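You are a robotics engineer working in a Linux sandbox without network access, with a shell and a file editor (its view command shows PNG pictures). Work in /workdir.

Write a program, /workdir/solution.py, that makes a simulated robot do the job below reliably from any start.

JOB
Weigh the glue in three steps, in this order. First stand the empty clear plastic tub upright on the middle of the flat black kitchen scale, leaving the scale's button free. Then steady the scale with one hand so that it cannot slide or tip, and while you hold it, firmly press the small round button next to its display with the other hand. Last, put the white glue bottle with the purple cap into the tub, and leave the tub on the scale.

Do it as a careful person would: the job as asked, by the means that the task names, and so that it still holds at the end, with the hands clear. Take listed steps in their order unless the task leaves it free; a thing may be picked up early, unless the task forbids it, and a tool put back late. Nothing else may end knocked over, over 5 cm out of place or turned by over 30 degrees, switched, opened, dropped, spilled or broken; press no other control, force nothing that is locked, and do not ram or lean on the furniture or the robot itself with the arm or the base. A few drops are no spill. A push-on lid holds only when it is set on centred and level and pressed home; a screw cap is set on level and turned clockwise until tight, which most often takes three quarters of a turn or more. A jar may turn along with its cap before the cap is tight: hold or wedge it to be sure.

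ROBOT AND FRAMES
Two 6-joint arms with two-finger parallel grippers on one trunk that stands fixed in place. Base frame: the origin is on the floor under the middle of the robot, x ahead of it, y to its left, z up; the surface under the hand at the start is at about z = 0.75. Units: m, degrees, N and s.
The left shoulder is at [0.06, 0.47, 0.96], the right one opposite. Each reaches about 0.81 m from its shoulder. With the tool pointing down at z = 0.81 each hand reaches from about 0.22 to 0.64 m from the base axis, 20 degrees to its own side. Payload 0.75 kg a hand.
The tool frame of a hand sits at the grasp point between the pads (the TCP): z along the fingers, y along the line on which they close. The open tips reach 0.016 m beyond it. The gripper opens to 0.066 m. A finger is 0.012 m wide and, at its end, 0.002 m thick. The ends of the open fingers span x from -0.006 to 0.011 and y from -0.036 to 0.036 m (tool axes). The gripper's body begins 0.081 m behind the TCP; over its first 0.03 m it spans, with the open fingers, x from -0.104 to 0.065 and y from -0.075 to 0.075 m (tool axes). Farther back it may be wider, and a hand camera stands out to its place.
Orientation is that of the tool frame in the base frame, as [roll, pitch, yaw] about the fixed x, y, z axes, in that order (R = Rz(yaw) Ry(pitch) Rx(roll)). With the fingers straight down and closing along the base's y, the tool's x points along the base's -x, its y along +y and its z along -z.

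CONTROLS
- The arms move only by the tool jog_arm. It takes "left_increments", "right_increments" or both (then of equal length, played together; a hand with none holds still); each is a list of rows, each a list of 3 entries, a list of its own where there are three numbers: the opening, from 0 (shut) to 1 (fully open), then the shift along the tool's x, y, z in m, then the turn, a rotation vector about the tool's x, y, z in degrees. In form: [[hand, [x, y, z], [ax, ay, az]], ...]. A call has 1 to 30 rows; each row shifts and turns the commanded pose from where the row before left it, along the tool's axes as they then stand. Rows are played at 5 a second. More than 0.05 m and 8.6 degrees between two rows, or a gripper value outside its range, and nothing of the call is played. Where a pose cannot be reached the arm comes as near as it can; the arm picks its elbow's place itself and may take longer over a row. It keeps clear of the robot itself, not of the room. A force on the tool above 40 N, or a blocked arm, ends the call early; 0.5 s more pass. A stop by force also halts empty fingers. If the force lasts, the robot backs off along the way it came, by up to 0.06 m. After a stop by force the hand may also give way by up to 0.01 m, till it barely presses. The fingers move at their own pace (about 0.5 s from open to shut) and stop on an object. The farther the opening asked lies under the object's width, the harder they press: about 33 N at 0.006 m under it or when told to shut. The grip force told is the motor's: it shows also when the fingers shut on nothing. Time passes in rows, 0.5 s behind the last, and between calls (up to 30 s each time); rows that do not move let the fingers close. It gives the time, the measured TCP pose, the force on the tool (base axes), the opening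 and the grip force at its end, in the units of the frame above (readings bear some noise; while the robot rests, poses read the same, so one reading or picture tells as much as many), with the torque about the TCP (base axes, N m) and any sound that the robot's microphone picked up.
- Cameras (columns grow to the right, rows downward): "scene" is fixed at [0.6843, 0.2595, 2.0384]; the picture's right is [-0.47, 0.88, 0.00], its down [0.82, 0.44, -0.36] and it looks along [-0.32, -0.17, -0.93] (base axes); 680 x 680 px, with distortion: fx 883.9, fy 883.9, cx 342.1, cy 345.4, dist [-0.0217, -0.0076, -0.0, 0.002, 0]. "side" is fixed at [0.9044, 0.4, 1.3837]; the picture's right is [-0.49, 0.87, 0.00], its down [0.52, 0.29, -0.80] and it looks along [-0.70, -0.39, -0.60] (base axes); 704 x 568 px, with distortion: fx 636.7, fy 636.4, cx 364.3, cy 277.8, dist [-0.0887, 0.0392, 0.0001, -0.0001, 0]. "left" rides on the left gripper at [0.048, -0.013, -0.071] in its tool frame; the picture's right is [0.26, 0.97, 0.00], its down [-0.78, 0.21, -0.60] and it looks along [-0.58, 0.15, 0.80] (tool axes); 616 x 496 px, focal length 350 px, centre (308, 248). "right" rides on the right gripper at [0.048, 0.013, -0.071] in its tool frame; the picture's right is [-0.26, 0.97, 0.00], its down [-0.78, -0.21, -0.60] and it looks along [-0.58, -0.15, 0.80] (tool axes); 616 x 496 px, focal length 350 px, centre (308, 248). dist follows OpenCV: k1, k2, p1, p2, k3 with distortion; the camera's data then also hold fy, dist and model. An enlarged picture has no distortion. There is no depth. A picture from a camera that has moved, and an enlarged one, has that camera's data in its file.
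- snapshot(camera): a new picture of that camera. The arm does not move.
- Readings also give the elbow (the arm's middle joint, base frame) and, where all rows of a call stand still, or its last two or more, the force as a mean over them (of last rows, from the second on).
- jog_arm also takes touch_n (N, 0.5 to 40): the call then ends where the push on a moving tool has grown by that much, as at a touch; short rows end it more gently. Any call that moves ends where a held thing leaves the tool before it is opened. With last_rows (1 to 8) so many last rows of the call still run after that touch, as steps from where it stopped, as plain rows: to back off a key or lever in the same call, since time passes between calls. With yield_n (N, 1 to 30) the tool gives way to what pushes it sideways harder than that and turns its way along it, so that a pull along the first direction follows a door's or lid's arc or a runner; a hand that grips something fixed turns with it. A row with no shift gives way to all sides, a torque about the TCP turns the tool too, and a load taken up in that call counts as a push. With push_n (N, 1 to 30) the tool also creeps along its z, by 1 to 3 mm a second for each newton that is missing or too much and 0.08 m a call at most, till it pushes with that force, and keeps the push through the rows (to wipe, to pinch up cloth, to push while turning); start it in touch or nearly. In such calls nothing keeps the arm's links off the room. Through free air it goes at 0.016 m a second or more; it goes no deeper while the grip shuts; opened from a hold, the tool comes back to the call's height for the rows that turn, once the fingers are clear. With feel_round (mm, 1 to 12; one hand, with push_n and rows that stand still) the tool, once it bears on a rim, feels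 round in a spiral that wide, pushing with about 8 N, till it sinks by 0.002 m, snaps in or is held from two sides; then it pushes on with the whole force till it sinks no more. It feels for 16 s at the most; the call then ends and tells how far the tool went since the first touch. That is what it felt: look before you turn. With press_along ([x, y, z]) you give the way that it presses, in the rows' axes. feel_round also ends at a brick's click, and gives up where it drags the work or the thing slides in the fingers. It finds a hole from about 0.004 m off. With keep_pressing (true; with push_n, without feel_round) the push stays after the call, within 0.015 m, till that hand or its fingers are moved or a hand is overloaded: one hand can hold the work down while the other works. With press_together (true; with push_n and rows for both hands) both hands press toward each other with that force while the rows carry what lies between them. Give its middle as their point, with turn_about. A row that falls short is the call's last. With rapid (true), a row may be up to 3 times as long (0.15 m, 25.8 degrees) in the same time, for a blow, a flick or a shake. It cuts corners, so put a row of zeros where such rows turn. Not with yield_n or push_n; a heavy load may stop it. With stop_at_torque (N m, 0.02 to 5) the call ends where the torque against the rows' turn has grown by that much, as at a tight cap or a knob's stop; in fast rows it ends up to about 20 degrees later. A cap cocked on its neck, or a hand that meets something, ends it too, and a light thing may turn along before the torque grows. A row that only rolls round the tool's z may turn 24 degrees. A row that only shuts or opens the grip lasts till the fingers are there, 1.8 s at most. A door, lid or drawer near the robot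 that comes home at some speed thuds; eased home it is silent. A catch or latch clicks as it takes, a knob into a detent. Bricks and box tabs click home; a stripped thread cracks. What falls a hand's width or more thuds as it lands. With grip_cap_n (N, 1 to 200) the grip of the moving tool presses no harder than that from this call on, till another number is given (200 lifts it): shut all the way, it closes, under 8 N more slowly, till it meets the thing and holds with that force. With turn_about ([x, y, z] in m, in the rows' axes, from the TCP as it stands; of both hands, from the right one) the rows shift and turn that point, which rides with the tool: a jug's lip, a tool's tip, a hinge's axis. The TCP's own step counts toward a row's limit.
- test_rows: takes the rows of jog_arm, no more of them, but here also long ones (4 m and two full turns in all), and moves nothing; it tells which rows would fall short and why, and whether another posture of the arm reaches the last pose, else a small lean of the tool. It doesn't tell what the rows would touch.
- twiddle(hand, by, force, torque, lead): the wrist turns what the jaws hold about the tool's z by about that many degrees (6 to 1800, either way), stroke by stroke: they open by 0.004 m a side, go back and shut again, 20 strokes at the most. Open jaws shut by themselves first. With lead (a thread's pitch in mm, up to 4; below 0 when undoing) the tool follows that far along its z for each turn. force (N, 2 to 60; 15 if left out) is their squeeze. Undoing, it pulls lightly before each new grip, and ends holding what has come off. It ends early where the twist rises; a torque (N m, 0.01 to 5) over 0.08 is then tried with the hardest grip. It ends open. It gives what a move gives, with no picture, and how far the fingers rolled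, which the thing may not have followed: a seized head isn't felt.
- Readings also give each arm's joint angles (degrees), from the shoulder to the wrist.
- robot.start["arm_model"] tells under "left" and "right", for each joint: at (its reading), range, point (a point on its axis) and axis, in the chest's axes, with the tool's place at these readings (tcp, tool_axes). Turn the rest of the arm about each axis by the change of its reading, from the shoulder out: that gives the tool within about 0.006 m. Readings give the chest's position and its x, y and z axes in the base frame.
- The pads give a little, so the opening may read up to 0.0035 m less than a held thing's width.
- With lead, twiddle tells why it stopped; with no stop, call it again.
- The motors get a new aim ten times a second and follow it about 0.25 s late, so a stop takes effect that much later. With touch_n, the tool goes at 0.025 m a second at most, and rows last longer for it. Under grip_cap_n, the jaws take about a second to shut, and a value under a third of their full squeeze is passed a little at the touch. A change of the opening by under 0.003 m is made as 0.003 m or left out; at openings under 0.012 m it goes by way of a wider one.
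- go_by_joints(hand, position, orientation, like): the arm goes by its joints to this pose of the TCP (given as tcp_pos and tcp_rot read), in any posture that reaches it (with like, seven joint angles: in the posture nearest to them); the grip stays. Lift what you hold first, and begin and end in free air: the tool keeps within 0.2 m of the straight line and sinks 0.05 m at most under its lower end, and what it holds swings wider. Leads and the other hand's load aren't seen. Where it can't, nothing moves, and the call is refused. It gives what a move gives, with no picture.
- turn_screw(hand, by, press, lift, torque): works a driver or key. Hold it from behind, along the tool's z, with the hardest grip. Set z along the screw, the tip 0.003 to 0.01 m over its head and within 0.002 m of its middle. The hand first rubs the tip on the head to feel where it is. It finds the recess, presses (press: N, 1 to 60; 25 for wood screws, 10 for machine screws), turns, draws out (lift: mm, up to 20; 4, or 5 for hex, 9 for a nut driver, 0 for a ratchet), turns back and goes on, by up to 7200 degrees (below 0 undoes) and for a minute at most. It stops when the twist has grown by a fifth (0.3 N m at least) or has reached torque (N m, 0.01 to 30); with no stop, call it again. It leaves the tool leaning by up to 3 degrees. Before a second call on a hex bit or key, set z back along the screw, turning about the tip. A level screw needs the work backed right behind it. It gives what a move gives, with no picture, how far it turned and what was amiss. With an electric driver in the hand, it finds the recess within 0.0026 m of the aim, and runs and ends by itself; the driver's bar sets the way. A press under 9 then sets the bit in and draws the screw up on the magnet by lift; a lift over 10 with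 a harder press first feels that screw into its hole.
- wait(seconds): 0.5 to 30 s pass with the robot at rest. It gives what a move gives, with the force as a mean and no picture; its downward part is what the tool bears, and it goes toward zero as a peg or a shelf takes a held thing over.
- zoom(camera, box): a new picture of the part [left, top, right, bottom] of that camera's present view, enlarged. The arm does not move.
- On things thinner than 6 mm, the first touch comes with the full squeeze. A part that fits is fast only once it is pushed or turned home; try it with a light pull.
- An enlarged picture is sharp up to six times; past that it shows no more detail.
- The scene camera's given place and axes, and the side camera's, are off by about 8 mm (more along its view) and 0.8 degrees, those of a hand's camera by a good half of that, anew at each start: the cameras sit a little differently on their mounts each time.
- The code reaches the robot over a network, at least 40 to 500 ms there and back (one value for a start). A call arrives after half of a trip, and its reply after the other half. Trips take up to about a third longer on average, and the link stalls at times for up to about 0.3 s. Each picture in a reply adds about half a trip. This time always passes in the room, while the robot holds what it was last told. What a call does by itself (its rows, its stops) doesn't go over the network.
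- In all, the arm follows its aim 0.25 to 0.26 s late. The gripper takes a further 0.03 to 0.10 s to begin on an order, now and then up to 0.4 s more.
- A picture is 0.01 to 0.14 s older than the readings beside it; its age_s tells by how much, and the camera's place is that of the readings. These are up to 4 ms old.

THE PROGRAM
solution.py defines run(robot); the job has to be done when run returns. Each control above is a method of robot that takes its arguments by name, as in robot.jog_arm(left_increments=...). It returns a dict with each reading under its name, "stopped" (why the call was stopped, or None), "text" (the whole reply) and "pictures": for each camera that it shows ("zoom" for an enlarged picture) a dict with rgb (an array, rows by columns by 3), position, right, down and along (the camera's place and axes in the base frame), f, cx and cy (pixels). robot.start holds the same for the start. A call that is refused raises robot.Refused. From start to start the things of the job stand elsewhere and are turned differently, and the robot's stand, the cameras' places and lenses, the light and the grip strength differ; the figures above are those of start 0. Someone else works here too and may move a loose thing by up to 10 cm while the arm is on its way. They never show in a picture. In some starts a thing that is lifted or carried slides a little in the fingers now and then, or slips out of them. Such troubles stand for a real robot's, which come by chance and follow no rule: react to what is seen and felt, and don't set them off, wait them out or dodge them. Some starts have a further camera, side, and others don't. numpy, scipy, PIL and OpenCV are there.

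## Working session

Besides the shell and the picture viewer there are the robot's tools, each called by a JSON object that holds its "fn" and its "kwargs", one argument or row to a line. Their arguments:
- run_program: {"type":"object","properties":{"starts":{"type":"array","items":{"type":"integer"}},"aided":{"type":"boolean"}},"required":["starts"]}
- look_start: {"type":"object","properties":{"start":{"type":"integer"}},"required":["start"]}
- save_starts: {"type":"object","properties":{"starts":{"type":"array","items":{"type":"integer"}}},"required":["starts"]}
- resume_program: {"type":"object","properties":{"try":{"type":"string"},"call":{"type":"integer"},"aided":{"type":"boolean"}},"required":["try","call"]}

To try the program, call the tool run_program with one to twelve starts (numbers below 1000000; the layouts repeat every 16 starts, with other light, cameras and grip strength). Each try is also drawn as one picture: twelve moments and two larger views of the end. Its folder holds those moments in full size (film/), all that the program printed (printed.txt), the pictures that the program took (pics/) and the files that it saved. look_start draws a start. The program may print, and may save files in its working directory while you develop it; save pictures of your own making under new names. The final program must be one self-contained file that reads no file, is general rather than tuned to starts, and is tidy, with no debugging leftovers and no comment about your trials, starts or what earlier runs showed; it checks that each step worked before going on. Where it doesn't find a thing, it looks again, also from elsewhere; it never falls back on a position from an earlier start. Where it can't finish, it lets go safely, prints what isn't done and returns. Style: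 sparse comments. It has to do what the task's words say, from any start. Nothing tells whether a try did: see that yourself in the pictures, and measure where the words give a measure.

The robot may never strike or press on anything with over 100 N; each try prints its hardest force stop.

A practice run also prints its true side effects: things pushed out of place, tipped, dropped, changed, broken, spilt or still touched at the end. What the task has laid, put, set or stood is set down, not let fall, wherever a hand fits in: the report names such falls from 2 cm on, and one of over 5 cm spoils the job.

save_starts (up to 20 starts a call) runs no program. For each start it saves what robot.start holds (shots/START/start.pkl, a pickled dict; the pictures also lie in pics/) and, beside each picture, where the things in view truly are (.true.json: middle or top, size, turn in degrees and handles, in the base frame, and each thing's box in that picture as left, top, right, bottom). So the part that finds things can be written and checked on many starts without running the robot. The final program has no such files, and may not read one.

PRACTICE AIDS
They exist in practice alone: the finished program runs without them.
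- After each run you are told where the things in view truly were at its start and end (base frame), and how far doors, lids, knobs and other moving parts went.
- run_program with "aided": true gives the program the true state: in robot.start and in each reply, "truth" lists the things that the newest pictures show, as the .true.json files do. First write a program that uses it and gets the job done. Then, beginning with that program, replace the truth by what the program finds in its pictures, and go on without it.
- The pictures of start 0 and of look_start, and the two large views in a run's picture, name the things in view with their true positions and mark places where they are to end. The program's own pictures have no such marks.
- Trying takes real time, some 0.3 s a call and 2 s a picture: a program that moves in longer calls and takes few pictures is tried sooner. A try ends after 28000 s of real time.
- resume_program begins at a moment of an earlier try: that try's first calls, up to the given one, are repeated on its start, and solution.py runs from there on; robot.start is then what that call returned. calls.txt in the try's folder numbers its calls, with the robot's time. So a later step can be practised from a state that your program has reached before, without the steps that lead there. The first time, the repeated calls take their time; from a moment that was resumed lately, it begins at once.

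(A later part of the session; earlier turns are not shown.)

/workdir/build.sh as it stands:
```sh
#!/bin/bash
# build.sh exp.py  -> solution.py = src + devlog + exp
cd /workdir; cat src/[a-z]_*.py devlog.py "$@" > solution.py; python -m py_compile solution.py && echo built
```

```bash
cd /workdir && cat src/i_job.py devlog.py; cat tr.py; ls runs
```

```text
# ---------------------------------------------------------------- the job

class Load:
    """How a thing is taken, and where it is to stand in its base's frame."""

    def __init__(self, thing, base, grips, opening, seats, leeway, clearance, keys):
        self.thing, self.base, self.grips, self.opening = thing, base, list(grips), opening
        self.seats, self.leeway, self.clearance, self.keys = seats, leeway, clearance, keys


TUB_LOAD = Load(TUB, SCALE, tub_grips(), 0.8, [standing(*PAN, yaw) for yaw in (0, 180)], 0.005, 0.06,
                np.vstack([DISPLAY, SCALE_RIM[::4]]))
BOTTLE_LOAD = Load(BOTTLE, TUB, bottle_grips(), 1.0, [standing(0, 0, TUB_FLOOR, yaw) for yaw in range(0, 360, 15)], 0.011, 0.1,
                   TUB.points[::9])


class Job:
    def __init__(self, robot):
        self.rig = Rig(robot)
        self.bench = Bench(self.rig)
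        self.arms, self.places = self.rig.arms, self.bench.places
        self.oriented = self.tared = False
        self.placed, self.whim = set(), 0.0

    def travel(self, arm, goal, within=0.03):
        arm.go(*detour(arm, goal, self.bench.obstacles(arm)), within=within)

    def view_from_hand(self, arm, points, screens=(), side=0):
        self.travel(arm, vantage(arm.hand, points, self.bench.obstacles(arm) + list(screens), self.whim, screens, side))

    def withdraw(self):
        """Bring both arms to rest; whatever is still held is set down first."""
        for arm in sorted(self.arms.values(), key=lambda a: -a.pose.p[2]):
            for _ in range(3):
                try:
                    if arm.holds:
                        self.set_down(arm, 1.0)
                    if arm.pose.p[2] < 0.93:
                        arm.go(backed(arm.pose, 0.05), step=0.02)
                    if np.linalg.norm(arm.pose.p - arm.rest.p) > 0.05:
                        self.travel(arm, arm.rest)
                    arm.set_grip(1.0)
                    break
                except Trouble as trouble:
                    print(f"While withdrawing: {trouble}.")

    # ---- finding things

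    def check_cameras(self):
        first = {hand: (self.rig.robot.start["pictures"][hand], arm.opening) for hand, arm in self.arms.items()}
        self.withdraw()
        for hand, arm in self.arms.items():
            arm.mount = calibrate_mount(hand, [first[hand], (self.rig.picture(hand), arm.opening)])

    def survey(self):
        """Find all three things, with the fixed cameras or else from the hands."""
        missing = THINGS
        for camera in self.rig.fixed:
            missing = missing and self.bench.scan(camera, missing)
        for hand, y in (("right", -0.25), ("left", 0.25), ("right", 0.0), ("left", 0.0), ("right", -0.45), ("left", 0.45)):
            if missing:
                self.view_from_hand(self.arms[hand], rounded(0.25, 0.25, 0.1, TABLE + 0.05, (0.4, y), 2))
                missing = self.bench.scan(hand, missing)
                self.withdraw()
        if missing:
            raise Trouble(f"the {missing[0].name} is not to be seen")

    def get_bearings(self):
        """Bring all cameras and both arms into one frame, by what each makes of the scale."""
        def fixed_sightings():
            sightings = {camera: self.bench.look(camera, SCALE, self.places[SCALE], 0.05, rise=0.02) for camera in self.rig.fixed}
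            return {camera: sighting.pose for camera, sighting in sightings.items() if sighting.merit > SURE}

        before, looks = fixed_sightings(), []
        for side in (-30, 30):
            for arm in self.arms.values():
                self.view_from_hand(arm, self.places[SCALE].at(SCALE_RIM[::4]), side=side)
            looks += [self.bench.first_sight(arm) for arm in self.arms.values()]
        self.withdraw()
        after = fixed_sightings()
        if any(camera not in after or np.linalg.norm(after[camera].p - pose.p) > 0.01 for camera, pose in before.items()):
            raise Trouble("the scale was moved")
        self.places[SCALE], offsets = joint_offsets(looks, self.places[SCALE].yaw)
        for hand, arm in self.arms.items():
            arm.offsets = offsets[hand]
        for camera, pose in after.items():
            self.rig.fixed[camera] = self.places[SCALE] @ upright(pose).inv()
        self.oriented = True

    # ---- picking and placing

    def best_seat(self, arm, load, grip, obstacles):
        """The cost and pose of the easiest seat for a load that is gripped like this."""
        def cost(goal):
            return effort(arm.hand, [goal, goal.moved(UP * load.clearance)], load.opening * FULL, obstacles)

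        return cheapest((cost(self.places[load.base] @ seat @ grip), seat) for seat in load.seats)

    def plan(self, load):
        """The easiest hand, grip and seat for a load."""
        place, picks = self.places[load.thing], []
        obstacles = {arm: self.bench.obstacles(arm, but=load.thing) for arm in self.arms.values()}
        for arm, (grip, cost) in itertools.product(self.arms.values(), load.grips):
            tool = place @ grip
            if tool.R[2, 2] < -0.45:
                lifted = upright(place).moved(UP * (SCALE_TOP + load.clearance)) @ grip
                cost += effort(arm.hand, [tool, backed(tool, 0.1), lifted], load.opening * FULL, obstacles[arm])
                picks.append((cost + self.whim * DICE.random(), arm, grip))
        best = (AWKWARD, None, None, None)
        for cost, arm, grip in sorted(picks, key=lambda pick: pick[0])[:40]:
            if cost < best[0]:
                seat_cost, seat = self.best_seat(arm, load, grip, obstacles[arm])
                best = cheapest([best, (cost + seat_cost, arm, grip, seat)])
        if best[1] is None:
            raise Trouble(f"the {load.thing.name} is out of reach")
        note('plan', best[0], best[1].hand, best[2].p, hand_angles((place @ best[2]).R), hand_angles((self.places[load.base] @ best[3] @ best[2]).R))  # DEV
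        return best[1:]

    def pick(self, arm, load, grip):
        thing, place = load.thing, self.places[load.thing]
        arm.set_grip(load.opening)
        self.travel(arm, backed(place @ grip, 0.1), 0.015)
        place = self.bench.locate(arm, thing, place, grip.p, 0.03, tip=2)
        arm.go(backed(place @ grip, 0.045), step=0.02, within=0.005)
        place = self.bench.locate(arm, thing, place, grip.p, 0.012)
        arm.go(place @ grip, step=0.012, limit=0.014)
        place = self.bench.locate(arm, thing, place, grip.p, 0.012, slack=0.004)
        if np.linalg.norm((place @ grip).p - arm.pose.p) > 0.003:
            arm.go(place @ grip, step=0.01, within=0.003, limit=0.014)
        self.places[thing], arm.held = place, arm.pose.inv() @ place
        self.placed.discard(thing)
        arm.set_grip(0.0)
        if not arm.holds:
            raise Trouble(f"the fingers missed the {thing.name}")

    def carry(self, arm, thing, goal, within):
        arm.go(goal @ arm.held.inv(), step=0.025, within=within, pivot=arm.held.p)
        self.places[thing] = arm.pose @ arm.held
        if not arm.holds:
            raise Trouble(f"the {thing.name} slipped out")

    def lift(self, arm, thing, level):
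        place = upright(arm.pose @ arm.held)
        if place.p[2] < level - 0.008:
            self.carry(arm, thing, place.moved(UP * (level - place.p[2])), within=0.008)

    def carry_over(self, arm, thing, goal, level):
        """Bring the load over the goal with its foot at this level, along the free middle of the bench."""
        self.lift(arm, thing, level)
        way = [(standing(*goal.p[:2], level, goal.yaw), 0.008)]
        poses = glide(arm.hand, arm.pose, way[0][0] @ arm.held.inv(), 0.01, 2, arm.held.p)
        if len(poses) > 10:
            half = poses[len(poses) // 2] @ arm.held
            way.insert(0, (standing(np.clip(half.p[0], 0.32, 0.37), half.p[1], level, half.yaw), 0.02))
        for place, within in way:
            if arm.has_slid():
                raise Trouble(f"the {thing.name} slid in the fingers")
            self.carry(arm, thing, place, within=within)

    def deliver(self, arm, load, level):
        """Bring the load just over its seat, as the other hand's camera sees it."""
        thing, base, miss = load.thing, load.base, np.ones(3)
        for leeway in np.linspace(1, 2, 8) * load.leeway:
            if np.linalg.norm(miss[:2]) > 0.025:
                cost, seat = self.best_seat(arm, load, arm.held.inv(), self.bench.obstacles(arm, but=thing))
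                if cost > AWKWARD:
                    raise Trouble(f"the {base.name} is out of reach")
                self.carry_over(arm, thing, self.places[base] @ seat, level)
            else:
                self.carry(arm, thing, (self.places[base] @ seat).moved(0.024 * UP), within=0.004)
            self.bench.watch(arm, thing, base)
            if base is TUB and not self.tub_stands():
                raise Trouble("the tub was moved")
            miss = self.places[thing].p - (self.places[base] @ seat).p
            note('over seat', miss, self.places[thing].lean)  # DEV
            if np.linalg.norm(miss[:2]) < leeway and miss[2] < 0.036 and self.places[thing].lean < 5:
                return
        raise Trouble(f"the {thing.name} will not hang over its place")

    def set_down(self, arm, opening):
        arm.land()
        place = arm.pose @ arm.held
        if not arm.holds:
            raise Trouble("the load slipped out")
        arm.set_grip(opening)
        arm.go(backed(arm.pose, 0.06), step=0.02)
        return place

    def transfer(self, load):
        thing, base = load.thing, load.base
        arm, grip, seat = self.plan(load)
        goals = [(self.places[base] @ seat).moved(UP * height) for height in (0, load.clearance)]
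        screens = [block for goal in goals for block in hand_blocks(arm.hand, goal @ grip, 0.01) + thing.blocks(goal)]
        self.view_from_hand(self.rig.other(arm), np.vstack([self.places[base].at(load.keys), goals[1].at(thing.points[::24] * 1.3)]), screens)
        self.pick(arm, load, grip)
        origin = self.places[thing]
        try:
            self.deliver(arm, load, goals[1].p[2])
        except Trouble:
            if arm.holds and np.linalg.norm(((arm.pose @ arm.held).at(grip.p) - origin.at(grip.p))[:2]) > 0.025:
                self.carry_over(arm, thing, self.bench.free_spot(thing, origin), goals[1].p[2] + 0.06 * arm.has_slid())
            raise
        self.places[thing] = upright(self.set_down(arm, load.opening))
        note('set down, height', self.places[thing].p[2] - (self.places[base] @ seat).p[2])  # DEV
        self.placed.add(thing)

    # ---- the button

    def bear_on(self, arm, spot, axes, force, **options):
        scale = self.places[SCALE]
        arm.set_grip(0.0)
        self.travel(arm, backed(tip_on(scale.at(spot), axes), 0.06), 0.008)
        scale = self.bench.locate(arm, SCALE, scale, spot, 0.025)
        arm.go(tip_on(scale.at(spot + 0.022 * UP), axes), step=0.015, within=0.003)
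        scale = self.bench.locate(arm, SCALE, scale, spot, 0.012)
        arm.go(tip_on(scale.at(spot + 0.011 * UP), axes), step=0.008, within=0.002)
        arm.go(tip_on(scale.at(spot + 0.004 * UP), axes), step=0.004)
        arm.push(bearing(arm.hand, arm.pose), force, 12, **options)
        miss = arm.pose.p - tip_on(scale.at(spot), axes).p
        note('bear', arm.hand, miss)  # DEV
        if abs(miss[2]) > 0.008 or np.linalg.norm(miss) > 0.015:
            raise Trouble(f"the {arm.hand} hand does not bear on the scale")

    def tare(self):
        obstacles = [block for thing in (TUB, BOTTLE) for block in thing.blocks(self.places[thing])]
        holder, hold, presser, press = press_poses(self.places[SCALE], obstacles, self.whim)
        holder, presser = self.arms[holder], self.arms[presser]
        try:
            self.bear_on(holder, HOLD, hold.R, 12, keep_pressing=True)
            self.bear_on(presser, BUTTON, press.R, 14)
            if "click" not in self.rig.readings["text"]:
                raise Trouble("the button did not click")
            if holder.read("contact_force")[2] < 4:
                raise Trouble("the scale was not held")
            note('holder', np.array(holder.read("contact_force")))  # DEV
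            self.tared = True
        finally:
            for arm in (presser, holder):
                if arm.pose.p[2] < TABLE + 0.08:
                    clear = arm.pose.moved(-0.025 * bearing(arm.hand, arm.pose))
                    arm.go(clear, backed(clear, 0.05), step=0.02)

    # ---- the order of things

    def tub_stands(self):
        tub = self.places[SCALE].inv() @ self.places[TUB]
        note('tub on scale', tub.p, tub.yaw)  # DEV
        centred = np.linalg.norm((tub.p - PAN)[:2]) < (0.025 if self.tared else 0.012)
        return TUB in self.placed and centred and abs(wrap(tub.yaw, 180)) < 15

    def bottle_stands(self):
        bottle = self.places[TUB].inv() @ self.places[BOTTLE]
        note('bottle in tub', bottle.p, bottle.lean)  # DEV
        return BOTTLE in self.placed and (abs(bottle.p[:2]) < [0.07, 0.04]).all() and bottle.lean < 10

    def steps_left(self):
        steps = [("the tub is not on the middle of the scale", lambda: self.transfer(TUB_LOAD)),
                 ("the button has not been pressed", self.tare),
                 ("the glue bottle has not been stood in the tub", lambda: self.transfer(BOTTLE_LOAD))]
        if not self.oriented:
            return [("the scale has not been found", self.get_bearings), *steps]
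        if not self.tub_stands():
            self.tared = False
            return steps
        if not self.tared:
            return steps[1:]
        return [] if self.bottle_stands() else steps[2:]

    def work(self):
        """Look, take the first step that is left, and look again; returns what is not done."""
        self.check_cameras()
        left = self.steps_left()
        for spare in range(12, -1, -1):
            try:
                self.survey()
                left = self.steps_left()
                if not left or not spare:
                    break
                left[0][1]()
                self.whim = 0.0
            except Trouble as trouble:
                print(f"Looking again, as {trouble}.")
                note('TROUBLE', trouble)  # DEV
                self.whim += 1.5
            self.withdraw()
        return [lack for lack, _ in left]


def run(robot):
    robot = Spy(robot)  # DEV
    lacks = Job(robot).work()
    print(f"Not done: {'; '.join(lacks)}." if lacks else "Done.")


# ---- development only
import pickle as _pickle, os as _os
_LOG = open('trace.txt', 'w'); _REC = open('replies.pkl', 'wb'); _VIEWS = open('views.pkl', 'wb')
_NAMES = {'scale': 'kitchen scale', 'tub': 'scrap tub', 'glue bottle': 'glue bottle'}
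def note(*a):
    print(*[np.round(x, 4 if abs(x).max() < 3 else 1).tolist() if isinstance(x, np.ndarray) else round(float(x), 4) if isinstance(x, (float, np.floating)) else x for x in a], file=_LOG, flush=True)
def _strip(r):
    r = dict(r); r['pictures'] = {k: {a: b for a, b in p.items() if a != 'rgb'} for k, p in r.get('pictures', {}).items()}
    return r
class Spy:
    def __init__(s, robot):
        s._r = robot; s.start = robot.start; s.Refused = robot.Refused; s.n = 0; s.truth = robot.start.get('truth'); s.pics = 0; s.last = robot.start
        _pickle.dump(('start', {}, _strip(robot.start)), _REC)
    def __getattr__(s, name):
        f = getattr(s._r, name)
        def call(**kw):
            s.n += 1
            r = f(**kw)
            s.last = r
            _pickle.dump((name, kw, _strip(r)), _REC); _REC.flush()
            if r.get('truth'): s.truth = r['truth']
            opts = ' '.join(f"{k[0]}{len(v)}" if k.endswith('increments') else f"{k}={v}" for k, v in kw.items() if k not in ('press_along', 'keep_pressing'))
            if name in ('snapshot', 'zoom'):
                s.pics += 1; s.camera = kw['camera']
                note(f'  #{s.n} pic{s.pics}', opts)
            else:
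                hs = [h for h in SIDE if h + '_increments' in kw or kw.get('hand') == h] or list(SIDE)
                note(f'  #{s.n}', '' if name == 'jog_arm' else name, opts, 't', r.get('clock'), *[f"{r.get(h+'_tcp_pos')} F{r.get(h+'_contact_force')} o{r.get(h+'_opening')}" for h in hs], 'STOP ' + str(r['stopped'])[8:120] if r.get('stopped') else '')
                extra = [l for l in r['text'].split('\n') if not l.startswith(('clock', 'left_', 'right_', 'chest', 'left joints', 'right joints', 'stopped in', 'stops so')) and l.strip()]
                if extra: note('      |', ' / '.join(extra)[:300])
            return r
        return call
def true_thing(spy, name):
    for t in spy.truth or []:
        if t['name'] == name: return t
def true_pose(spy, name):
    t = true_thing(spy, name)
    return t and standing(*t['centre'][:2], t['foot_top_z'][0], t['yaw'])
def report(job, thing, s, view, guess, freedom):
    camera = job.rig.robot.camera
    t = true_thing(job.rig.robot, _NAMES[thing.name]); m = s.pose.at(thing.middle)
    err = f"err {np.round((m - t['centre']) * 1000).astype(int).tolist()} yaw {wrap(s.pose.yaw - t['yaw'], 180):.0f} truetilt {t['tilt']}" if t else ''
    note(f"    see {camera} {thing.name} {np.round(m, 3).tolist()} yaw {s.pose.yaw:.0f} lean {s.pose.lean:.1f} found {s.found:.2f} seen {s.seen:.2f} {err}")
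    _pickle.dump(dict(n=job.rig.robot.n, pic=job.rig.robot.pics, camera=camera, thing=thing.name, guess=(guess.p, guess.R), got=(s.pose.p, s.pose.R, s.found, s.seen), freedom=freedom, truth=job.rig.robot.truth,
        view=dict(pose=(view.pose.p, view.pose.R), f=view.f, centre=view.centre, dist=view.dist, pivot=view.pivot, play=view.play, clear=cv2.imencode('.png', view.clear.astype(np.uint8))[1])), _VIEWS); _VIEWS.flush()
    if s.seen:
        im = np.clip(255 * (view.rgb / 255.) ** 0.7, 0, 255).astype(np.uint8)[..., ::-1].copy()
        im[view.clear == 0] = im[view.clear == 0] * np.array([1, .6, .6])
        for q in trace(view, s.pose, thing.edges(view, s.pose))[0]:
            if abs(q).max() < 5000: cv2.circle(im, tuple(int(round(a * 16)) for a in q), 16, (0, 255, 0), -1, cv2.LINE_AA, 4)
        cv2.imwrite(f'fit_{job.rig.robot.n:03d}_{camera}_{thing.name[-3:]}.jpg', im, [cv2.IMWRITE_JPEG_QUALITY, 80])
import sys,re
# tr.py run [from_call to_call] [-a]: compact trace
run=sys.argv[1]; args=[a for a in sys.argv[2:] if not a.startswith('-')]
lo,hi=(int(args[0]),int(args[1])) if args else (0,9999)
full='-a' in sys.argv; n=0
for l in open(f'runs/{run}/trace.txt'):
    m=re.match(r'  #(\d+)',l)
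    if m: n=int(m.group(1))
    if not lo<=n<=hi or l.startswith('        miss') and '-m' not in sys.argv: continue
    if m and (' pic' in l or not full): continue
    if 'see scene' in l and '-s' not in sys.argv: continue
    l=l.rstrip().replace(', ',' ').replace('glue bottle','bot').replace(' truetilt ',' tt').replace('    see ',f' {n} ').replace('found ','f').replace('seen ','s').replace('the force on the tool changed by as much as was asked; the command','touch').replace('[0.','[.').replace(' 0.',' .').replace('-0.','-.')
    print(l[:150])
002_start0
003_start0
003_start1
003_start3
003_start8
005_start0
006_start5
007_start0
008_start13
009_start1
010_start2
010_start3
010_start4
010_start5
010_start6
010_start7
011_start0
011_start10
011_start11
011_start2
011_start3
011_start5
011_start6
011_start7
011_start8
011_start9
012_start5
012_start9
013_start5
014_start10
014_start5
015_start10
015_start21
015_start5
016_start0
016_start1
016_start14
016_start15
016_start3
016_start4
016_start6
016_start7
```

```bash
cd /workdir && ./build.sh
```

```text
built
```

{"fn": "run_program", "kwargs": {
  "starts": [2,8,9,11,12,13,21,26],
  "aided": true
}}

```text
start 2: the program ran to its end; ended at 230 s after 116 calls; force stops 0; side effects: none; picture: runs/017_start2/film.png
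truly, at the start (base frame, m): scrap tub middle [0.347, 0.333, 0.785], turned 33.0 degrees; kitchen scale pan top [0.371, 0.01, 0.768], turned -72.0 degrees; kitchen scale middle [0.354, 0.004, 0.759], turned -72.0 degrees; kitchen scale tare button middle [0.29, -0.075, 0.769], slid to -0.0 (shut 0.0, open 0.002); glue bottle middle [0.498, -0.24, 0.837], turned -115.0 degrees; foam offcut middle [0.629, 0.251, 0.819], turned 96.0 degrees; foam offcut middle [0.628, 0.133, 0.789], turned 3.0 degrees; foam offcut middle [0.654, 0.229, 0.81], turned 144.0 degrees; foam offcut middle [0.672, 0.129, 0.823], turned 94.0 degrees
truly, at the end (base frame, m): scrap tub middle [0.372, 0.01, 0.803], turned -71.0 degrees; kitchen scale pan top [0.371, 0.01, 0.768], turned -72.0 degrees; kitchen scale middle [0.354, 0.004, 0.759], turned -72.0 degrees; kitchen scale tare button middle [0.29, -0.075, 0.769], slid to -0.0 (shut 0.0, open 0.002); glue bottle middle [0.371, 0.017, 0.859], turned -162.0 degrees; pot of red poster paint middle [0.3, 0.71, 0.771], turned 90.0 degrees; pot of green poster paint middle [0.3, 0.8, 0.771], turned 90.0 degrees; unpainted foam flower head middle [0.469, 0.711, 0.759], turned 104.0 degrees; flat paint brush middle [0.375, 0.79, 0.755], turned 92.0 degrees; unpainted foam flower head middle [0.469, 0.81, 0.759], turned 74.0 degrees; tumbler middle [0.31, 0.91, 0.796], turned 90.0 degrees; pencil middle [0.45, -0.84, 0.754], turned 96.0 degrees; wooden box lid middle [0.65, -0.526, 0.819], turned to -0.0 degrees (shut 0.0, open 100.0); foam stem middle [0.546, 0.791, 0.755], turned 90.0 degrees
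truly, parts that move: kitchen scale tare button slides from 0 (shut) to 2 (open) mm: -0 at the start, -0 to 2 on the way, -0 at the end; wooden box lid turns from 0 (shut) to 100 (open) degrees: -0 at the start, -0 to -0 on the way, -0 at the end
Done.

start 8: the program ran to its end; ended at 166 s after 118 calls; force stops 0; side effects: none; picture: runs/017_start8/film.png
truly, at the start (base frame, m): scrap tub middle [0.418, 0.25, 0.785], turned -27.0 degrees; kitchen scale pan top [0.448, -0.06, 0.768], turned -112.0 degrees; kitchen scale middle [0.431, -0.053, 0.759], turned -112.0 degrees; kitchen scale tare button middle [0.331, -0.071, 0.769], slid to -0.0 (shut 0.0, open 0.002); glue bottle middle [0.42, -0.311, 0.837], turned 93.0 degrees; foam offcut middle [0.679, 0.251, 0.819], turned 96.0 degrees
truly, at the end (base frame, m): scrap tub middle [0.453, -0.066, 0.803], turned 67.0 degrees; kitchen scale pan top [0.448, -0.06, 0.768], turned -112.0 degrees; kitchen scale middle [0.431, -0.053, 0.759], turned -112.0 degrees; kitchen scale tare button middle [0.331, -0.071, 0.769], slid to -0.0 (shut 0.0, open 0.002); glue bottle middle [0.455, -0.059, 0.859], turned -9.0 degrees; pencil middle [0.5, -0.84, 0.754], turned 96.0 degrees
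truly, parts that move: kitchen scale tare button slides from 0 (shut) to 2 (open) mm: -0 at the start, -0 to 2 on the way, -0 at the end; wooden box lid turns from 0 (shut) to 100 (open) degrees: -0 at the start, -0 to -0 on the way, -0 at the end
Done.

start 9: the program ran to its end; ended at 208 s after 117 calls; force stops 0; side effects: none; picture: runs/017_start9/film.png
truly, at the start (base frame, m): scrap tub middle [0.324, 0.277, 0.785], turned -3.0 degrees; kitchen scale pan top [0.363, -0.043, 0.768], turned -111.0 degrees; kitchen scale middle [0.346, -0.037, 0.759], turned -111.0 degrees; kitchen scale tare button middle [0.246, -0.058, 0.769], slid to -0.0 (shut 0.0, open 0.002); glue bottle middle [0.42, -0.223, 0.837], turned 169.0 degrees; foam offcut middle [0.629, 0.251, 0.819], turned 96.0 degrees; foam offcut middle [0.628, 0.133, 0.789], turned 2.0 degrees; foam offcut middle [0.654, 0.228, 0.81], turned 144.0 degrees; foam offcut middle [0.672, 0.128, 0.823], turned 94.0 degrees; foam offcut middle [0.642, 0.317, 0.786], turned 65.0 degrees; foam offcut middle [0.681, 0.122, 0.806], turned 67.0 degrees; foam flower middle [0.759, -0.146, 0.791], turned 90.0 degrees; foam flower middle [0.756, -0.067, 0.791], turned 90.0 degrees; foam bar middle [0.681, 0.328, 0.795], turned 29.0 degrees; foam tulip middle [0.771, -0.095, 0.807], turned 90.0 degrees; foam offcut middle [0.728, 0.257, 0.828], turned 121.0 degrees
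truly, at the end (base frame, m): scrap tub middle [0.368, -0.05, 0.803], turned -111.0 degrees; kitchen scale pan top [0.363, -0.044, 0.768], turned -111.0 degrees; kitchen scale middle [0.346, -0.037, 0.759], turned -111.0 degrees; kitchen scale tare button middle [0.246, -0.058, 0.769], slid to -0.0 (shut 0.0, open 0.002); glue bottle middle [0.372, -0.043, 0.859], turned -11.0 degrees; pot of red poster paint middle [0.3, 0.71, 0.771], turned 90.0 degrees; pot of green poster paint middle [0.3, 0.8, 0.771], turned 90.0 degrees; unpainted foam flower head middle [0.47, 0.711, 0.759], turned 104.0 degrees; flat paint brush middle [0.375, 0.79, 0.755], turned 92.0 degrees; unpainted foam flower head middle [0.469, 0.81, 0.759], turned 74.0 degrees; pencil middle [0.45, -0.84, 0.754], turned 96.0 degrees; wooden box lid middle [0.65, -0.526, 0.819], turned to -0.0 degrees (shut 0.0, open 100.0); foam stem middle [0.547, 0.79, 0.755], turned 90.0 degrees
truly, parts that move: kitchen scale tare button slides from 0 (shut) to 2 (open) mm: -0 at the start, -0 to 2 on the way, -0 at the end; wooden box lid turns from 0 (shut) to 100 (open) degrees: -0 at the start, -0 to -0 on the way, -0 at the end
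Done.

start 11: the program ran to its end; ended at 169 s after 116 calls; force stops 0; side effects: none; picture: runs/017_start11/film.png
truly, at the start (base frame, m): scrap tub middle [0.362, 0.358, 0.785], turned -122.0 degrees; kitchen scale pan top [0.37, 0.071, 0.768], turned -101.0 degrees; kitchen scale middle [0.352, 0.074, 0.759], turned -101.0 degrees; kitchen scale tare button middle [0.257, 0.036, 0.769], slid to -0.0 (shut 0.0, open 0.002); glue bottle middle [0.387, -0.247, 0.837], turned 165.0 degrees; foam offcut middle [0.628, 0.133, 0.789], turned 2.0 degrees; foam offcut middle [0.672, 0.128, 0.823], turned 94.0 degrees; foam offcut middle [0.681, 0.122, 0.806], turned 67.0 degrees; foam flower middle [0.756, -0.067, 0.791], turned 90.0 degrees; foam offcut middle [0.629, 0.251, 0.819], turned 96.0 degrees; foam tulip middle [0.771, -0.095, 0.807], turned 90.0 degrees; foam flower middle [0.759, -0.146, 0.791], turned 90.0 degrees; foam flower middle [0.785, -0.016, 0.791], turned 90.0 degrees; foam offcut middle [0.654, 0.228, 0.81], turned 144.0 degrees
truly, at the end (base frame, m): scrap tub middle [0.374, 0.066, 0.803], turned 79.0 degrees; kitchen scale pan top [0.37, 0.07, 0.768], turned -101.0 degrees; kitchen scale middle [0.352, 0.074, 0.759], turned -101.0 degrees; kitchen scale tare button middle [0.257, 0.036, 0.769], slid to -0.0 (shut 0.0, open 0.002); glue bottle middle [0.376, 0.071, 0.859], turned -176.0 degrees; pencil middle [0.45, -0.84, 0.754], turned 96.0 degrees; wooden box lid middle [0.65, -0.526, 0.819], turned to -0.0 degrees (shut 0.0, open 100.0)
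truly, parts that move: kitchen scale tare button slides from 0 (shut) to 2 (open) mm: -0 at the start, -0 to 2 on the way, -0 at the end; wooden box lid turns from 0 (shut) to 100 (open) degrees: -0 at the start, -0 to -0 on the way, -0 at the end
Done.

start 12: the program ran to its end; ended at 217 s after 132 calls; force stops 0; side effects: none; picture: runs/017_start12/film.png
truly, at the start (base frame, m): scrap tub middle [0.376, 0.281, 0.785], turned -79.0 degrees; kitchen scale pan top [0.358, 0.013, 0.768], turned -113.0 degrees; kitchen scale middle [0.341, 0.02, 0.759], turned -113.0 degrees; kitchen scale tare button middle [0.24, 0.003, 0.769], slid to -0.0 (shut 0.0, open 0.002); glue bottle middle [0.467, -0.214, 0.837], turned -143.0 degrees; foam offcut middle [0.629, 0.251, 0.819], turned 96.0 degrees; foam offcut middle [0.628, 0.133, 0.789], turned 3.0 degrees; foam flower middle [0.756, -0.067, 0.791], turned 90.0 degrees; foam offcut middle [0.654, 0.229, 0.81], turned 144.0 degrees; foam offcut middle [0.672, 0.129, 0.823], turned 94.0 degrees; foam flower middle [0.759, -0.145, 0.791], turned 90.0 degrees; foam tulip middle [0.771, -0.095, 0.807], turned 90.0 degrees; foam offcut middle [0.681, 0.122, 0.806], turned 67.0 degrees; foam offcut middle [0.642, 0.317, 0.786], turned 65.0 degrees; foam flower middle [0.785, -0.016, 0.791], turned 90.0 degrees; foam flower middle [0.761, -0.223, 0.791], turned 90.0 degrees
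truly, at the end (base frame, m): scrap tub middle [0.358, 0.01, 0.803], turned 67.0 degrees; kitchen scale pan top [0.358, 0.013, 0.768], turned -113.0 degrees; kitchen scale middle [0.341, 0.02, 0.759], turned -113.0 degrees; kitchen scale tare button middle [0.24, 0.003, 0.769], slid to -0.0 (shut 0.0, open 0.002); glue bottle middle [0.357, 0.013, 0.859], turned 148.0 degrees; pot of red poster paint middle [0.3, 0.71, 0.771], turned 90.0 degrees; pot of green poster paint middle [0.3, 0.8, 0.771], turned 90.0 degrees; unpainted foam flower head middle [0.469, 0.711, 0.759], turned 104.0 degrees; flat paint brush middle [0.375, 0.79, 0.755], turned 92.0 degrees; unpainted foam flower head middle [0.469, 0.81, 0.759], turned 74.0 degrees; tumbler middle [0.31, 0.91, 0.796], turned 90.0 degrees; pencil middle [0.45, -0.84, 0.754], turned 96.0 degrees; wooden box lid middle [0.65, -0.526, 0.819], turned to -0.0 degrees (shut 0.0, open 100.0); foam stem middle [0.546, 0.791, 0.755], turned 90.0 degrees
truly, parts that move: kitchen scale tare button slides from 0 (shut) to 2 (open) mm: -0 at the start, -0 to 2 on the way, -0 at the end; wooden box lid turns from 0 (shut) to 100 (open) degrees: -0 at the start, -0 to -0 on the way, -0 at the end
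Looking again, as the tub is not where it was.
Done.

start 13: the program ran to its end; ended at 187 s after 118 calls; force stops 0; side effects: none; picture: runs/017_start13/film.png
truly, at the start (base frame, m): scrap tub middle [0.35, 0.314, 0.785], turned -64.0 degrees; kitchen scale pan top [0.342, 0.036, 0.768], turned -97.0 degrees; kitchen scale middle [0.324, 0.038, 0.759], turned -97.0 degrees; kitchen scale tare button middle [0.232, -0.007, 0.769], slid to -0.0 (shut 0.0, open 0.002); glue bottle middle [0.407, -0.141, 0.837], turned -157.0 degrees; foam offcut middle [0.629, 0.301, 0.819], turned 96.0 degrees; foam flower middle [0.759, -0.095, 0.791], turned 90.0 degrees; foam flower middle [0.756, -0.017, 0.791], turned 90.0 degrees; foam tulip middle [0.771, -0.045, 0.807], turned 90.0 degrees; foam offcut middle [0.628, 0.183, 0.789], turned 3.0 degrees; foam flower middle [0.761, -0.173, 0.791], turned 90.0 degrees; foam offcut middle [0.654, 0.279, 0.81], turned 144.0 degrees; foam offcut middle [0.672, 0.179, 0.823], turned 94.0 degrees; foam flower middle [0.785, 0.034, 0.791], turned 90.0 degrees; foam offcut middle [0.681, 0.172, 0.806], turned 67.0 degrees; foam offcut middle [0.642, 0.367, 0.786], turned 65.0 degrees
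truly, at the end (base frame, m): scrap tub middle [0.345, 0.035, 0.803], turned -97.0 degrees; kitchen scale pan top [0.342, 0.036, 0.768], turned -96.0 degrees; kitchen scale middle [0.324, 0.038, 0.759], turned -96.0 degrees; kitchen scale tare button middle [0.233, -0.007, 0.769], slid to -0.0 (shut 0.0, open 0.002); glue bottle middle [0.345, 0.037, 0.859], turned -175.0 degrees; pencil middle [0.45, -0.79, 0.754], turned 96.0 degrees; pen pot middle [0.32, -0.91, 0.799], turned 90.0 degrees; wooden box lid middle [0.65, -0.476, 0.819], turned to -0.0 degrees (shut 0.0, open 100.0); foam sheet offcut middle [0.624, 0.532, 0.766], turned 102.0 degrees
truly, parts that move: kitchen scale tare button slides from 0 (shut) to 2 (open) mm: -0 at the start, -0 to 2 on the way, -0 at the end; wooden box lid turns from 0 (shut) to 100 (open) degrees: -0 at the start, -0 to -0 on the way, -0 at the end
Done.

start 21: the program ran to its end; ended at 186 s after 119 calls; force stops 0; side effects: none; picture: runs/017_start21/film.png
truly, at the start (base frame, m): scrap tub middle [0.313, 0.2, 0.785], turned 164.0 degrees; kitchen scale pan top [0.418, 0.0, 0.768], turned -90.0 degrees; kitchen scale middle [0.4, 0.0, 0.759], turned -90.0 degrees; kitchen scale tare button middle [0.314, -0.055, 0.769], slid to -0.0 (shut 0.0, open 0.002); glue bottle middle [0.331, -0.2, 0.837], turned -85.0 degrees; foam offcut middle [0.629, 0.251, 0.819], turned 96.0 degrees; foam offcut middle [0.654, 0.228, 0.81], turned 144.0 degrees; foam offcut middle [0.628, 0.133, 0.789], turned 2.0 degrees; foam flower middle [0.759, -0.146, 0.791], turned 90.0 degrees; foam offcut middle [0.672, 0.128, 0.823], turned 94.0 degrees; foam flower middle [0.756, -0.067, 0.791], turned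 90.0 degrees; foam offcut middle [0.642, 0.317, 0.786], turned 65.0 degrees; foam tulip middle [0.771, -0.095, 0.807], turned 90.0 degrees; foam flower middle [0.761, -0.224, 0.791], turned 90.0 degrees; foam offcut middle [0.681, 0.122, 0.806], turned 67.0 degrees
truly, at the end (base frame, m): scrap tub middle [0.423, -0.005, 0.803], turned 90.0 degrees; kitchen scale pan top [0.418, 0.0, 0.768], turned -90.0 degrees; kitchen scale middle [0.4, 0.0, 0.759], turned -90.0 degrees; kitchen scale tare button middle [0.314, -0.055, 0.769], slid to -0.0 (shut 0.0, open 0.002); glue bottle middle [0.424, 0.012, 0.859], turned -180.0 degrees; pencil middle [0.45, -0.84, 0.754], turned 96.0 degrees; wooden box lid middle [0.65, -0.526, 0.819], turned to -0.0 degrees (shut 0.0, open 100.0)
truly, parts that move: kitchen scale tare button slides from 0 (shut) to 2 (open) mm: -0 at the start, -0 to 2 on the way, -0 at the end; wooden box lid turns from 0 (shut) to 100 (open) degrees: -0 at the start, -0 to -0 on the way, -0 at the end
Done.

start 26: the program ran to its end; ended at 212 s after 133 calls; force stops 0; side effects: none; picture: runs/017_start26/film.png
truly, at the start (base frame, m): scrap tub middle [0.366, 0.33, 0.785], turned -18.0 degrees; kitchen scale pan top [0.445, -0.036, 0.768], turned -95.0 degrees; kitchen scale middle [0.427, -0.034, 0.759], turned -95.0 degrees; kitchen scale tare button middle [0.336, -0.081, 0.769], slid to -0.0 (shut 0.0, open 0.002); glue bottle middle [0.255, -0.251, 0.837], turned -80.0 degrees; foam offcut middle [0.629, 0.251, 0.819], turned 96.0 degrees; foam offcut middle [0.654, 0.228, 0.81], turned 144.0 degrees; foam offcut middle [0.628, 0.133, 0.789], turned 2.0 degrees; foam offcut middle [0.672,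 0.128, 0.823], turned 94.0 degrees; foam offcut middle [0.642, 0.317, 0.786], turned 65.0 degrees; foam flower middle [0.759, -0.146, 0.791], turned 90.0 degrees; foam flower middle [0.756, -0.067, 0.791], turned 90.0 degrees; foam offcut middle [0.681, 0.122, 0.806], turned 67.0 degrees; foam tulip middle [0.771, -0.095, 0.807], turned 90.0 degrees; foam bar middle [0.681, 0.328, 0.795], turned 29.0 degrees; foam scrap middle [0.69, 0.307, 0.793], turned 102.0 degrees
truly, at the end (base frame, m): scrap tub middle [0.453, -0.039, 0.803], turned 85.0 degrees; kitchen scale pan top [0.445, -0.036, 0.768], turned -95.0 degrees; kitchen scale middle [0.427, -0.034, 0.759], turned -95.0 degrees; kitchen scale tare button middle [0.337, -0.081, 0.769], slid to -0.0 (shut 0.0, open 0.002); glue bottle middle [0.453, -0.039, 0.859], turned 171.0 degrees; pot of red poster paint middle [0.3, 0.71, 0.771], turned 90.0 degrees; pot of green poster paint middle [0.3, 0.8, 0.771], turned 90.0 degrees; unpainted foam flower head middle [0.47, 0.711, 0.759], turned 104.0 degrees; flat paint brush middle [0.375, 0.79, 0.755], turned 92.0 degrees; unpainted foam flower head middle [0.469, 0.81, 0.759], turned 74.0 degrees; tumbler middle [0.31, 0.91, 0.796], turned 90.0 degrees; pencil middle [0.45, -0.84, 0.754], turned 96.0 degrees; wooden box lid middle [0.65, -0.526, 0.819], turned to -0.0 degrees (shut 0.0, open 100.0); foam stem middle [0.547, 0.79, 0.755], turned 90.0 degrees
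truly, parts that move: kitchen scale tare button slides from 0 (shut) to 2 (open) mm: -0 at the start, -0 to 2 on the way, -0 at the end; wooden box lid turns from 0 (shut) to 100 (open) degrees: -0 at the start, -0 to -0 on the way, -0 at the end
Looking again, as the right arm was stopped in row 5 (right hand): the held thing left the tool; the commanded pose is now the measured one.
Done.
```

```bash
cd /workdir && cp -r src src_v3 && python tr.py 017_start26 60 140 -a | cut -c1-170
```

```text
  #60  l2 t 88.4 [.3553 .0396 .7924] F[-8.6 11.6 5.9] o0.0
  #61  l2 t 89.4 [.3556 .0409 .7836] F[-3.8 3.2 4.7] o0.0
  #62  l12 push_n=12 t 92.4 [.3575 .0391 .783] F[-4.6 5.0 18.3] o0.0
bear left [.0017 -.002 .001]
  #63  r2 t 93.7 [.3046 -.6018 1.0728] F[-3.9 2.6 -2.4] o0.0
  #64  r17 t 98.0 [.3221 -.0971 .8313] F[-8.3 -11.8 2.5] o0.0
  #65  r2 t 99.0 [.3234 -.0915 .8343] F[.9 -.6 -7.4] o0.0
  #66  r1 t 99.8 [.3247 -.0878 .8451] F[1.2 3.9 -7.0] o0.0
 67 right scale [.429 -.036 .76] yaw -96 lean .5 f0.92 s0.34 err [2 -2 1] yaw -1 tt0
  #68  r3 t 101.1 [.336 -.0838 .8088] F[-9.3 -11.7 4.5] o0.0
 69 right scale [.429 -.036 .76] yaw -96 lean .9 f0.93 s0.33 err [2 -2 1] yaw -1 tt0
  #70  r2 t 102.2 [.3385 -.0822 .7983] F[-9.1 -12.5 4.5] o0.0
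  #71  r2 t 103.2 [.3412 -.0797 .7925] F[1.4 1.9 5.1] o0.0
  #72  r12 push_n=14 t 106.1 [.3403 -.0807 .7852] F[-1.0 -2.5 19.5] o0.0
      | heard: click
bear right [.0023 .0017 -.0018]
holder [-.1 3.0 17.6]
  #73  r5 t 107.7 [.3332 -.0817 .8468] F[8.6 12.7 -6.7] o0.0
  #74  l5 t 109.3 [.361 .0602 .8354] F[11.7 -12.7 -8.7] o0.0
  #75  r3 t 110.5 [.321 -.0887 .8936] F[-.6 -2.2 -9.2] o0.0
  #76  r14 t 114.2 [.3007 -.6019 1.0742] F[-8.5 6.0 -9.4] o0.0
  #77  r2 t 116.4 [.3005 -.6036 1.0745] F[3.5 -1.2 4.0] o0.0654
  #78  l3 t 117.7 [.3616 .0884 .8768] F[12.7 -11.1 -5.4] o0.0
  #79  l14 t 121.5 [.3 .6028 1.0728] F[-9.4 -5.6 -8.9] o0.0
  #80  l2 t 122.9 [.3003 .6037 1.0728] F[-6.6 -4.4 -5.7] o0.0654
tub on scale [.0022 .0247 .018] .5878
bottle in tub [.2282 -.1796 -.018] .0082
plan 11.8716 right [.0 .0 .078] [123.5 40.0 .0] [4.1 40.0 -.0]
  #85  l18 t 130.3 [.4641 .1953 1.099] F[-20.3 9.3 -11.4] o0.0654
  #86  r20 t 135.2 [.2908 -.3117 .8949] F[-12.3 -1.9 -.3] o0.0654
 87 right bot [.254 -.254 .837] yaw 99 lean 1.3 f0.86 s0.82 err [-1 -3 0] yaw -1 tt0
  #88  r3 t 136.8 [.2686 -.277 .8584] F[5.1 -.7 6.9] o0.0654
 89 right bot [.253 -.252 .838] yaw 102 lean 1.3 f0.80 s0.66 err [-2 -1 1] yaw 2 tt0
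  #90  r4 t 138.6 [.2509 -.2523 .8205] F[6.9 .4 5.9] o0.0654
 91 right bot [.253 -.251 .838] yaw 100 lean 1.1 f0.90 s0.29 err [-2 0 1] yaw 0 tt0
  #92  r1 t 139.5 [.2497 -.2511 .8212] F[11.7 5.3 -7.2] o0.0654
  #93  r1 t 140.2 [.2524 -.2511 .8262] F[11.0 5.6 -8.1] o0.0654
  #94  r2 t 141.9 [.2523 -.2516 .8267] F[9.8 4.3 -.4] o0.0443
  #95  r5 t 144.0 [.2516 -.2547 .9274] F[-1.8 -2.3 -1.8] o0.0282 STOP in row 5 (right hand): the held thing left the tool; the commanded pose is now t
TROUBLE the right arm was stopped in row 5 (right hand): the held thing left the tool; the commanded pose is now the measured one
  #96  l17 t 148.2 [.3029 .6014 1.0722] F[-9.4 -5.5 -8.2] o0.0654
  #97  r10 push_n=3 t 150.8 [.2502 -.255 .9125] F[1.8 .9 5.8] o0.0282
  #98  r10 push_n=3 t 153.4 [.2506 -.2539 .9035] F[2.8 -1.1 8.3] o0.0282
  #99  r10 push_n=3 t 155.9 [.2504 -.2537 .9034] F[2.1 .6 7.7] o0.0282
  #100  r2 t 158.0 [.2504 -.2538 .9035] F[-.7 .0 -.9] o0.066
  #101  r4 t 159.3 [.2718 -.2851 .9519] F[-1.4 1.5 -10.0] o0.066
  #102  r20 t 164.2 [.3034 -.5996 1.0764] F[-8.7 5.5 -10.4] o0.066
tub on scale [.0022 .0247 .018] .5646
bottle in tub [.2343 -.1853 -.018] .0017
plan 10.6457 right [.0 .0 .078] [145.4 40.0 .0] [4.1 40.0 -.0]
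  #107  l18 t 172.2 [.4626 .1949 1.0974] F[-19.1 9.0 -11.4] o0.0654
  #108  r23 t 177.8 [.3017 -.297 .8982] F[-14.1 -3.7 -.4] o0.066
 109 right bot [.246 -.257 .837] yaw 121 lean .7 f0.86 s0.81 err [-3 0 0] yaw 0 tt0
  #110  r3 t 179.3 [.2696 -.2742 .8602] F[4.3 .4 6.9] o0.066
 111 right bot [.247 -.257 .838] yaw 120 lean .5 f0.86 s0.68 err [-2 0 1] yaw -1 tt0
  #112  r4 t 181.1 [.2453 -.257 .8247] F[5.1 1.1 6.5] o0.066
 113 right bot [.247 -.257 .837] yaw 121 lean .8 f0.80 s0.30 err [-2 0 0] yaw 0 tt0
  #114  r2 t 182.6 [.2443 -.2562 .8239] F[2.5 .6 7.1] o0.0446
  #115  r5 t 184.2 [.2457 -.2553 .9427] F[-1.0 -.6 -13.0] o0.0446
  #116  r10 t 186.8 [.3471 -.146 .9432] F[-10.2 -9.4 -1.7] o0.044
  #117  r10 t 189.4 [.4521 -.036 .9425] F[-10.9 -19.9 -4.0] o0.044
 118 left tub [.454 -.04 .801] yaw -95 lean .4 f0.93 s0.83 err [1 -1 -2] yaw 0 tt0
 118 left bot [.45 -.035 .951] yaw -24 lean 1.1 f0.80 s0.66 err [-1 5 -1] yaw -9 tt1
tub on scale [.0005 .0246 .0155] .926
over seat [-.0038 .001 .0944] 1.1363
  #119  r4 t 191.1 [.4576 -.0387 .8687] F[2.0 4.9 2.9] o0.044
  #120  r1 t 191.9 [.4541 -.039 .8619] F[10.9 18.1 -6.4] o0.044
  #121  r1 t 192.7 [.4529 -.0381 .8687] F[12.7 19.9 -8.6] o0.044
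 122 left tub [.454 -.04 .802] yaw -95 lean .4 f0.88 s0.71 err [1 -1 -1] yaw 0 tt0
 122 left bot [.452 -.037 .88] yaw -13 lean 1.7 f0.80 s0.52 err [0 5 1] yaw -3 tt1
tub on scale [-.0 .0252 .0157] .5764
over seat [-.0014 -.0029 .0228] 1.7086
  #123  r10 push_n=3 t 195.7 [.454 -.0359 .8496] F[2.2 4.8 6.5] o0.044
  #124  r10 push_n=3 t 198.2 [.4541 -.0355 .8493] F[-2.4 -6.0 5.4] o0.0437
  #125  r2 t 200.3 [.4541 -.0355 .8495] F[.9 2.0 1.2] o0.0657
  #126  r3 t 201.5 [.4162 -.0419 .8922] F[10.5 15.4 -5.1] o0.0657
set down height .0035
  #127  l17 t 205.7 [.3036 .6017 1.0744] F[-10.4 -6.6 -9.1] o0.0654
  #128  r3 t 206.9 [.3842 -.0471 .9314] F[8.5 16.4 -3.6] o0.0657
  #129  r15 t 210.8 [.3031 -.6035 1.0744] F[-8.8 5.1 -9.1] o0.0657
tub on scale [.0022 .0247 .018] .5771
bottle in tub [.0002 .001 .003] .0011
```

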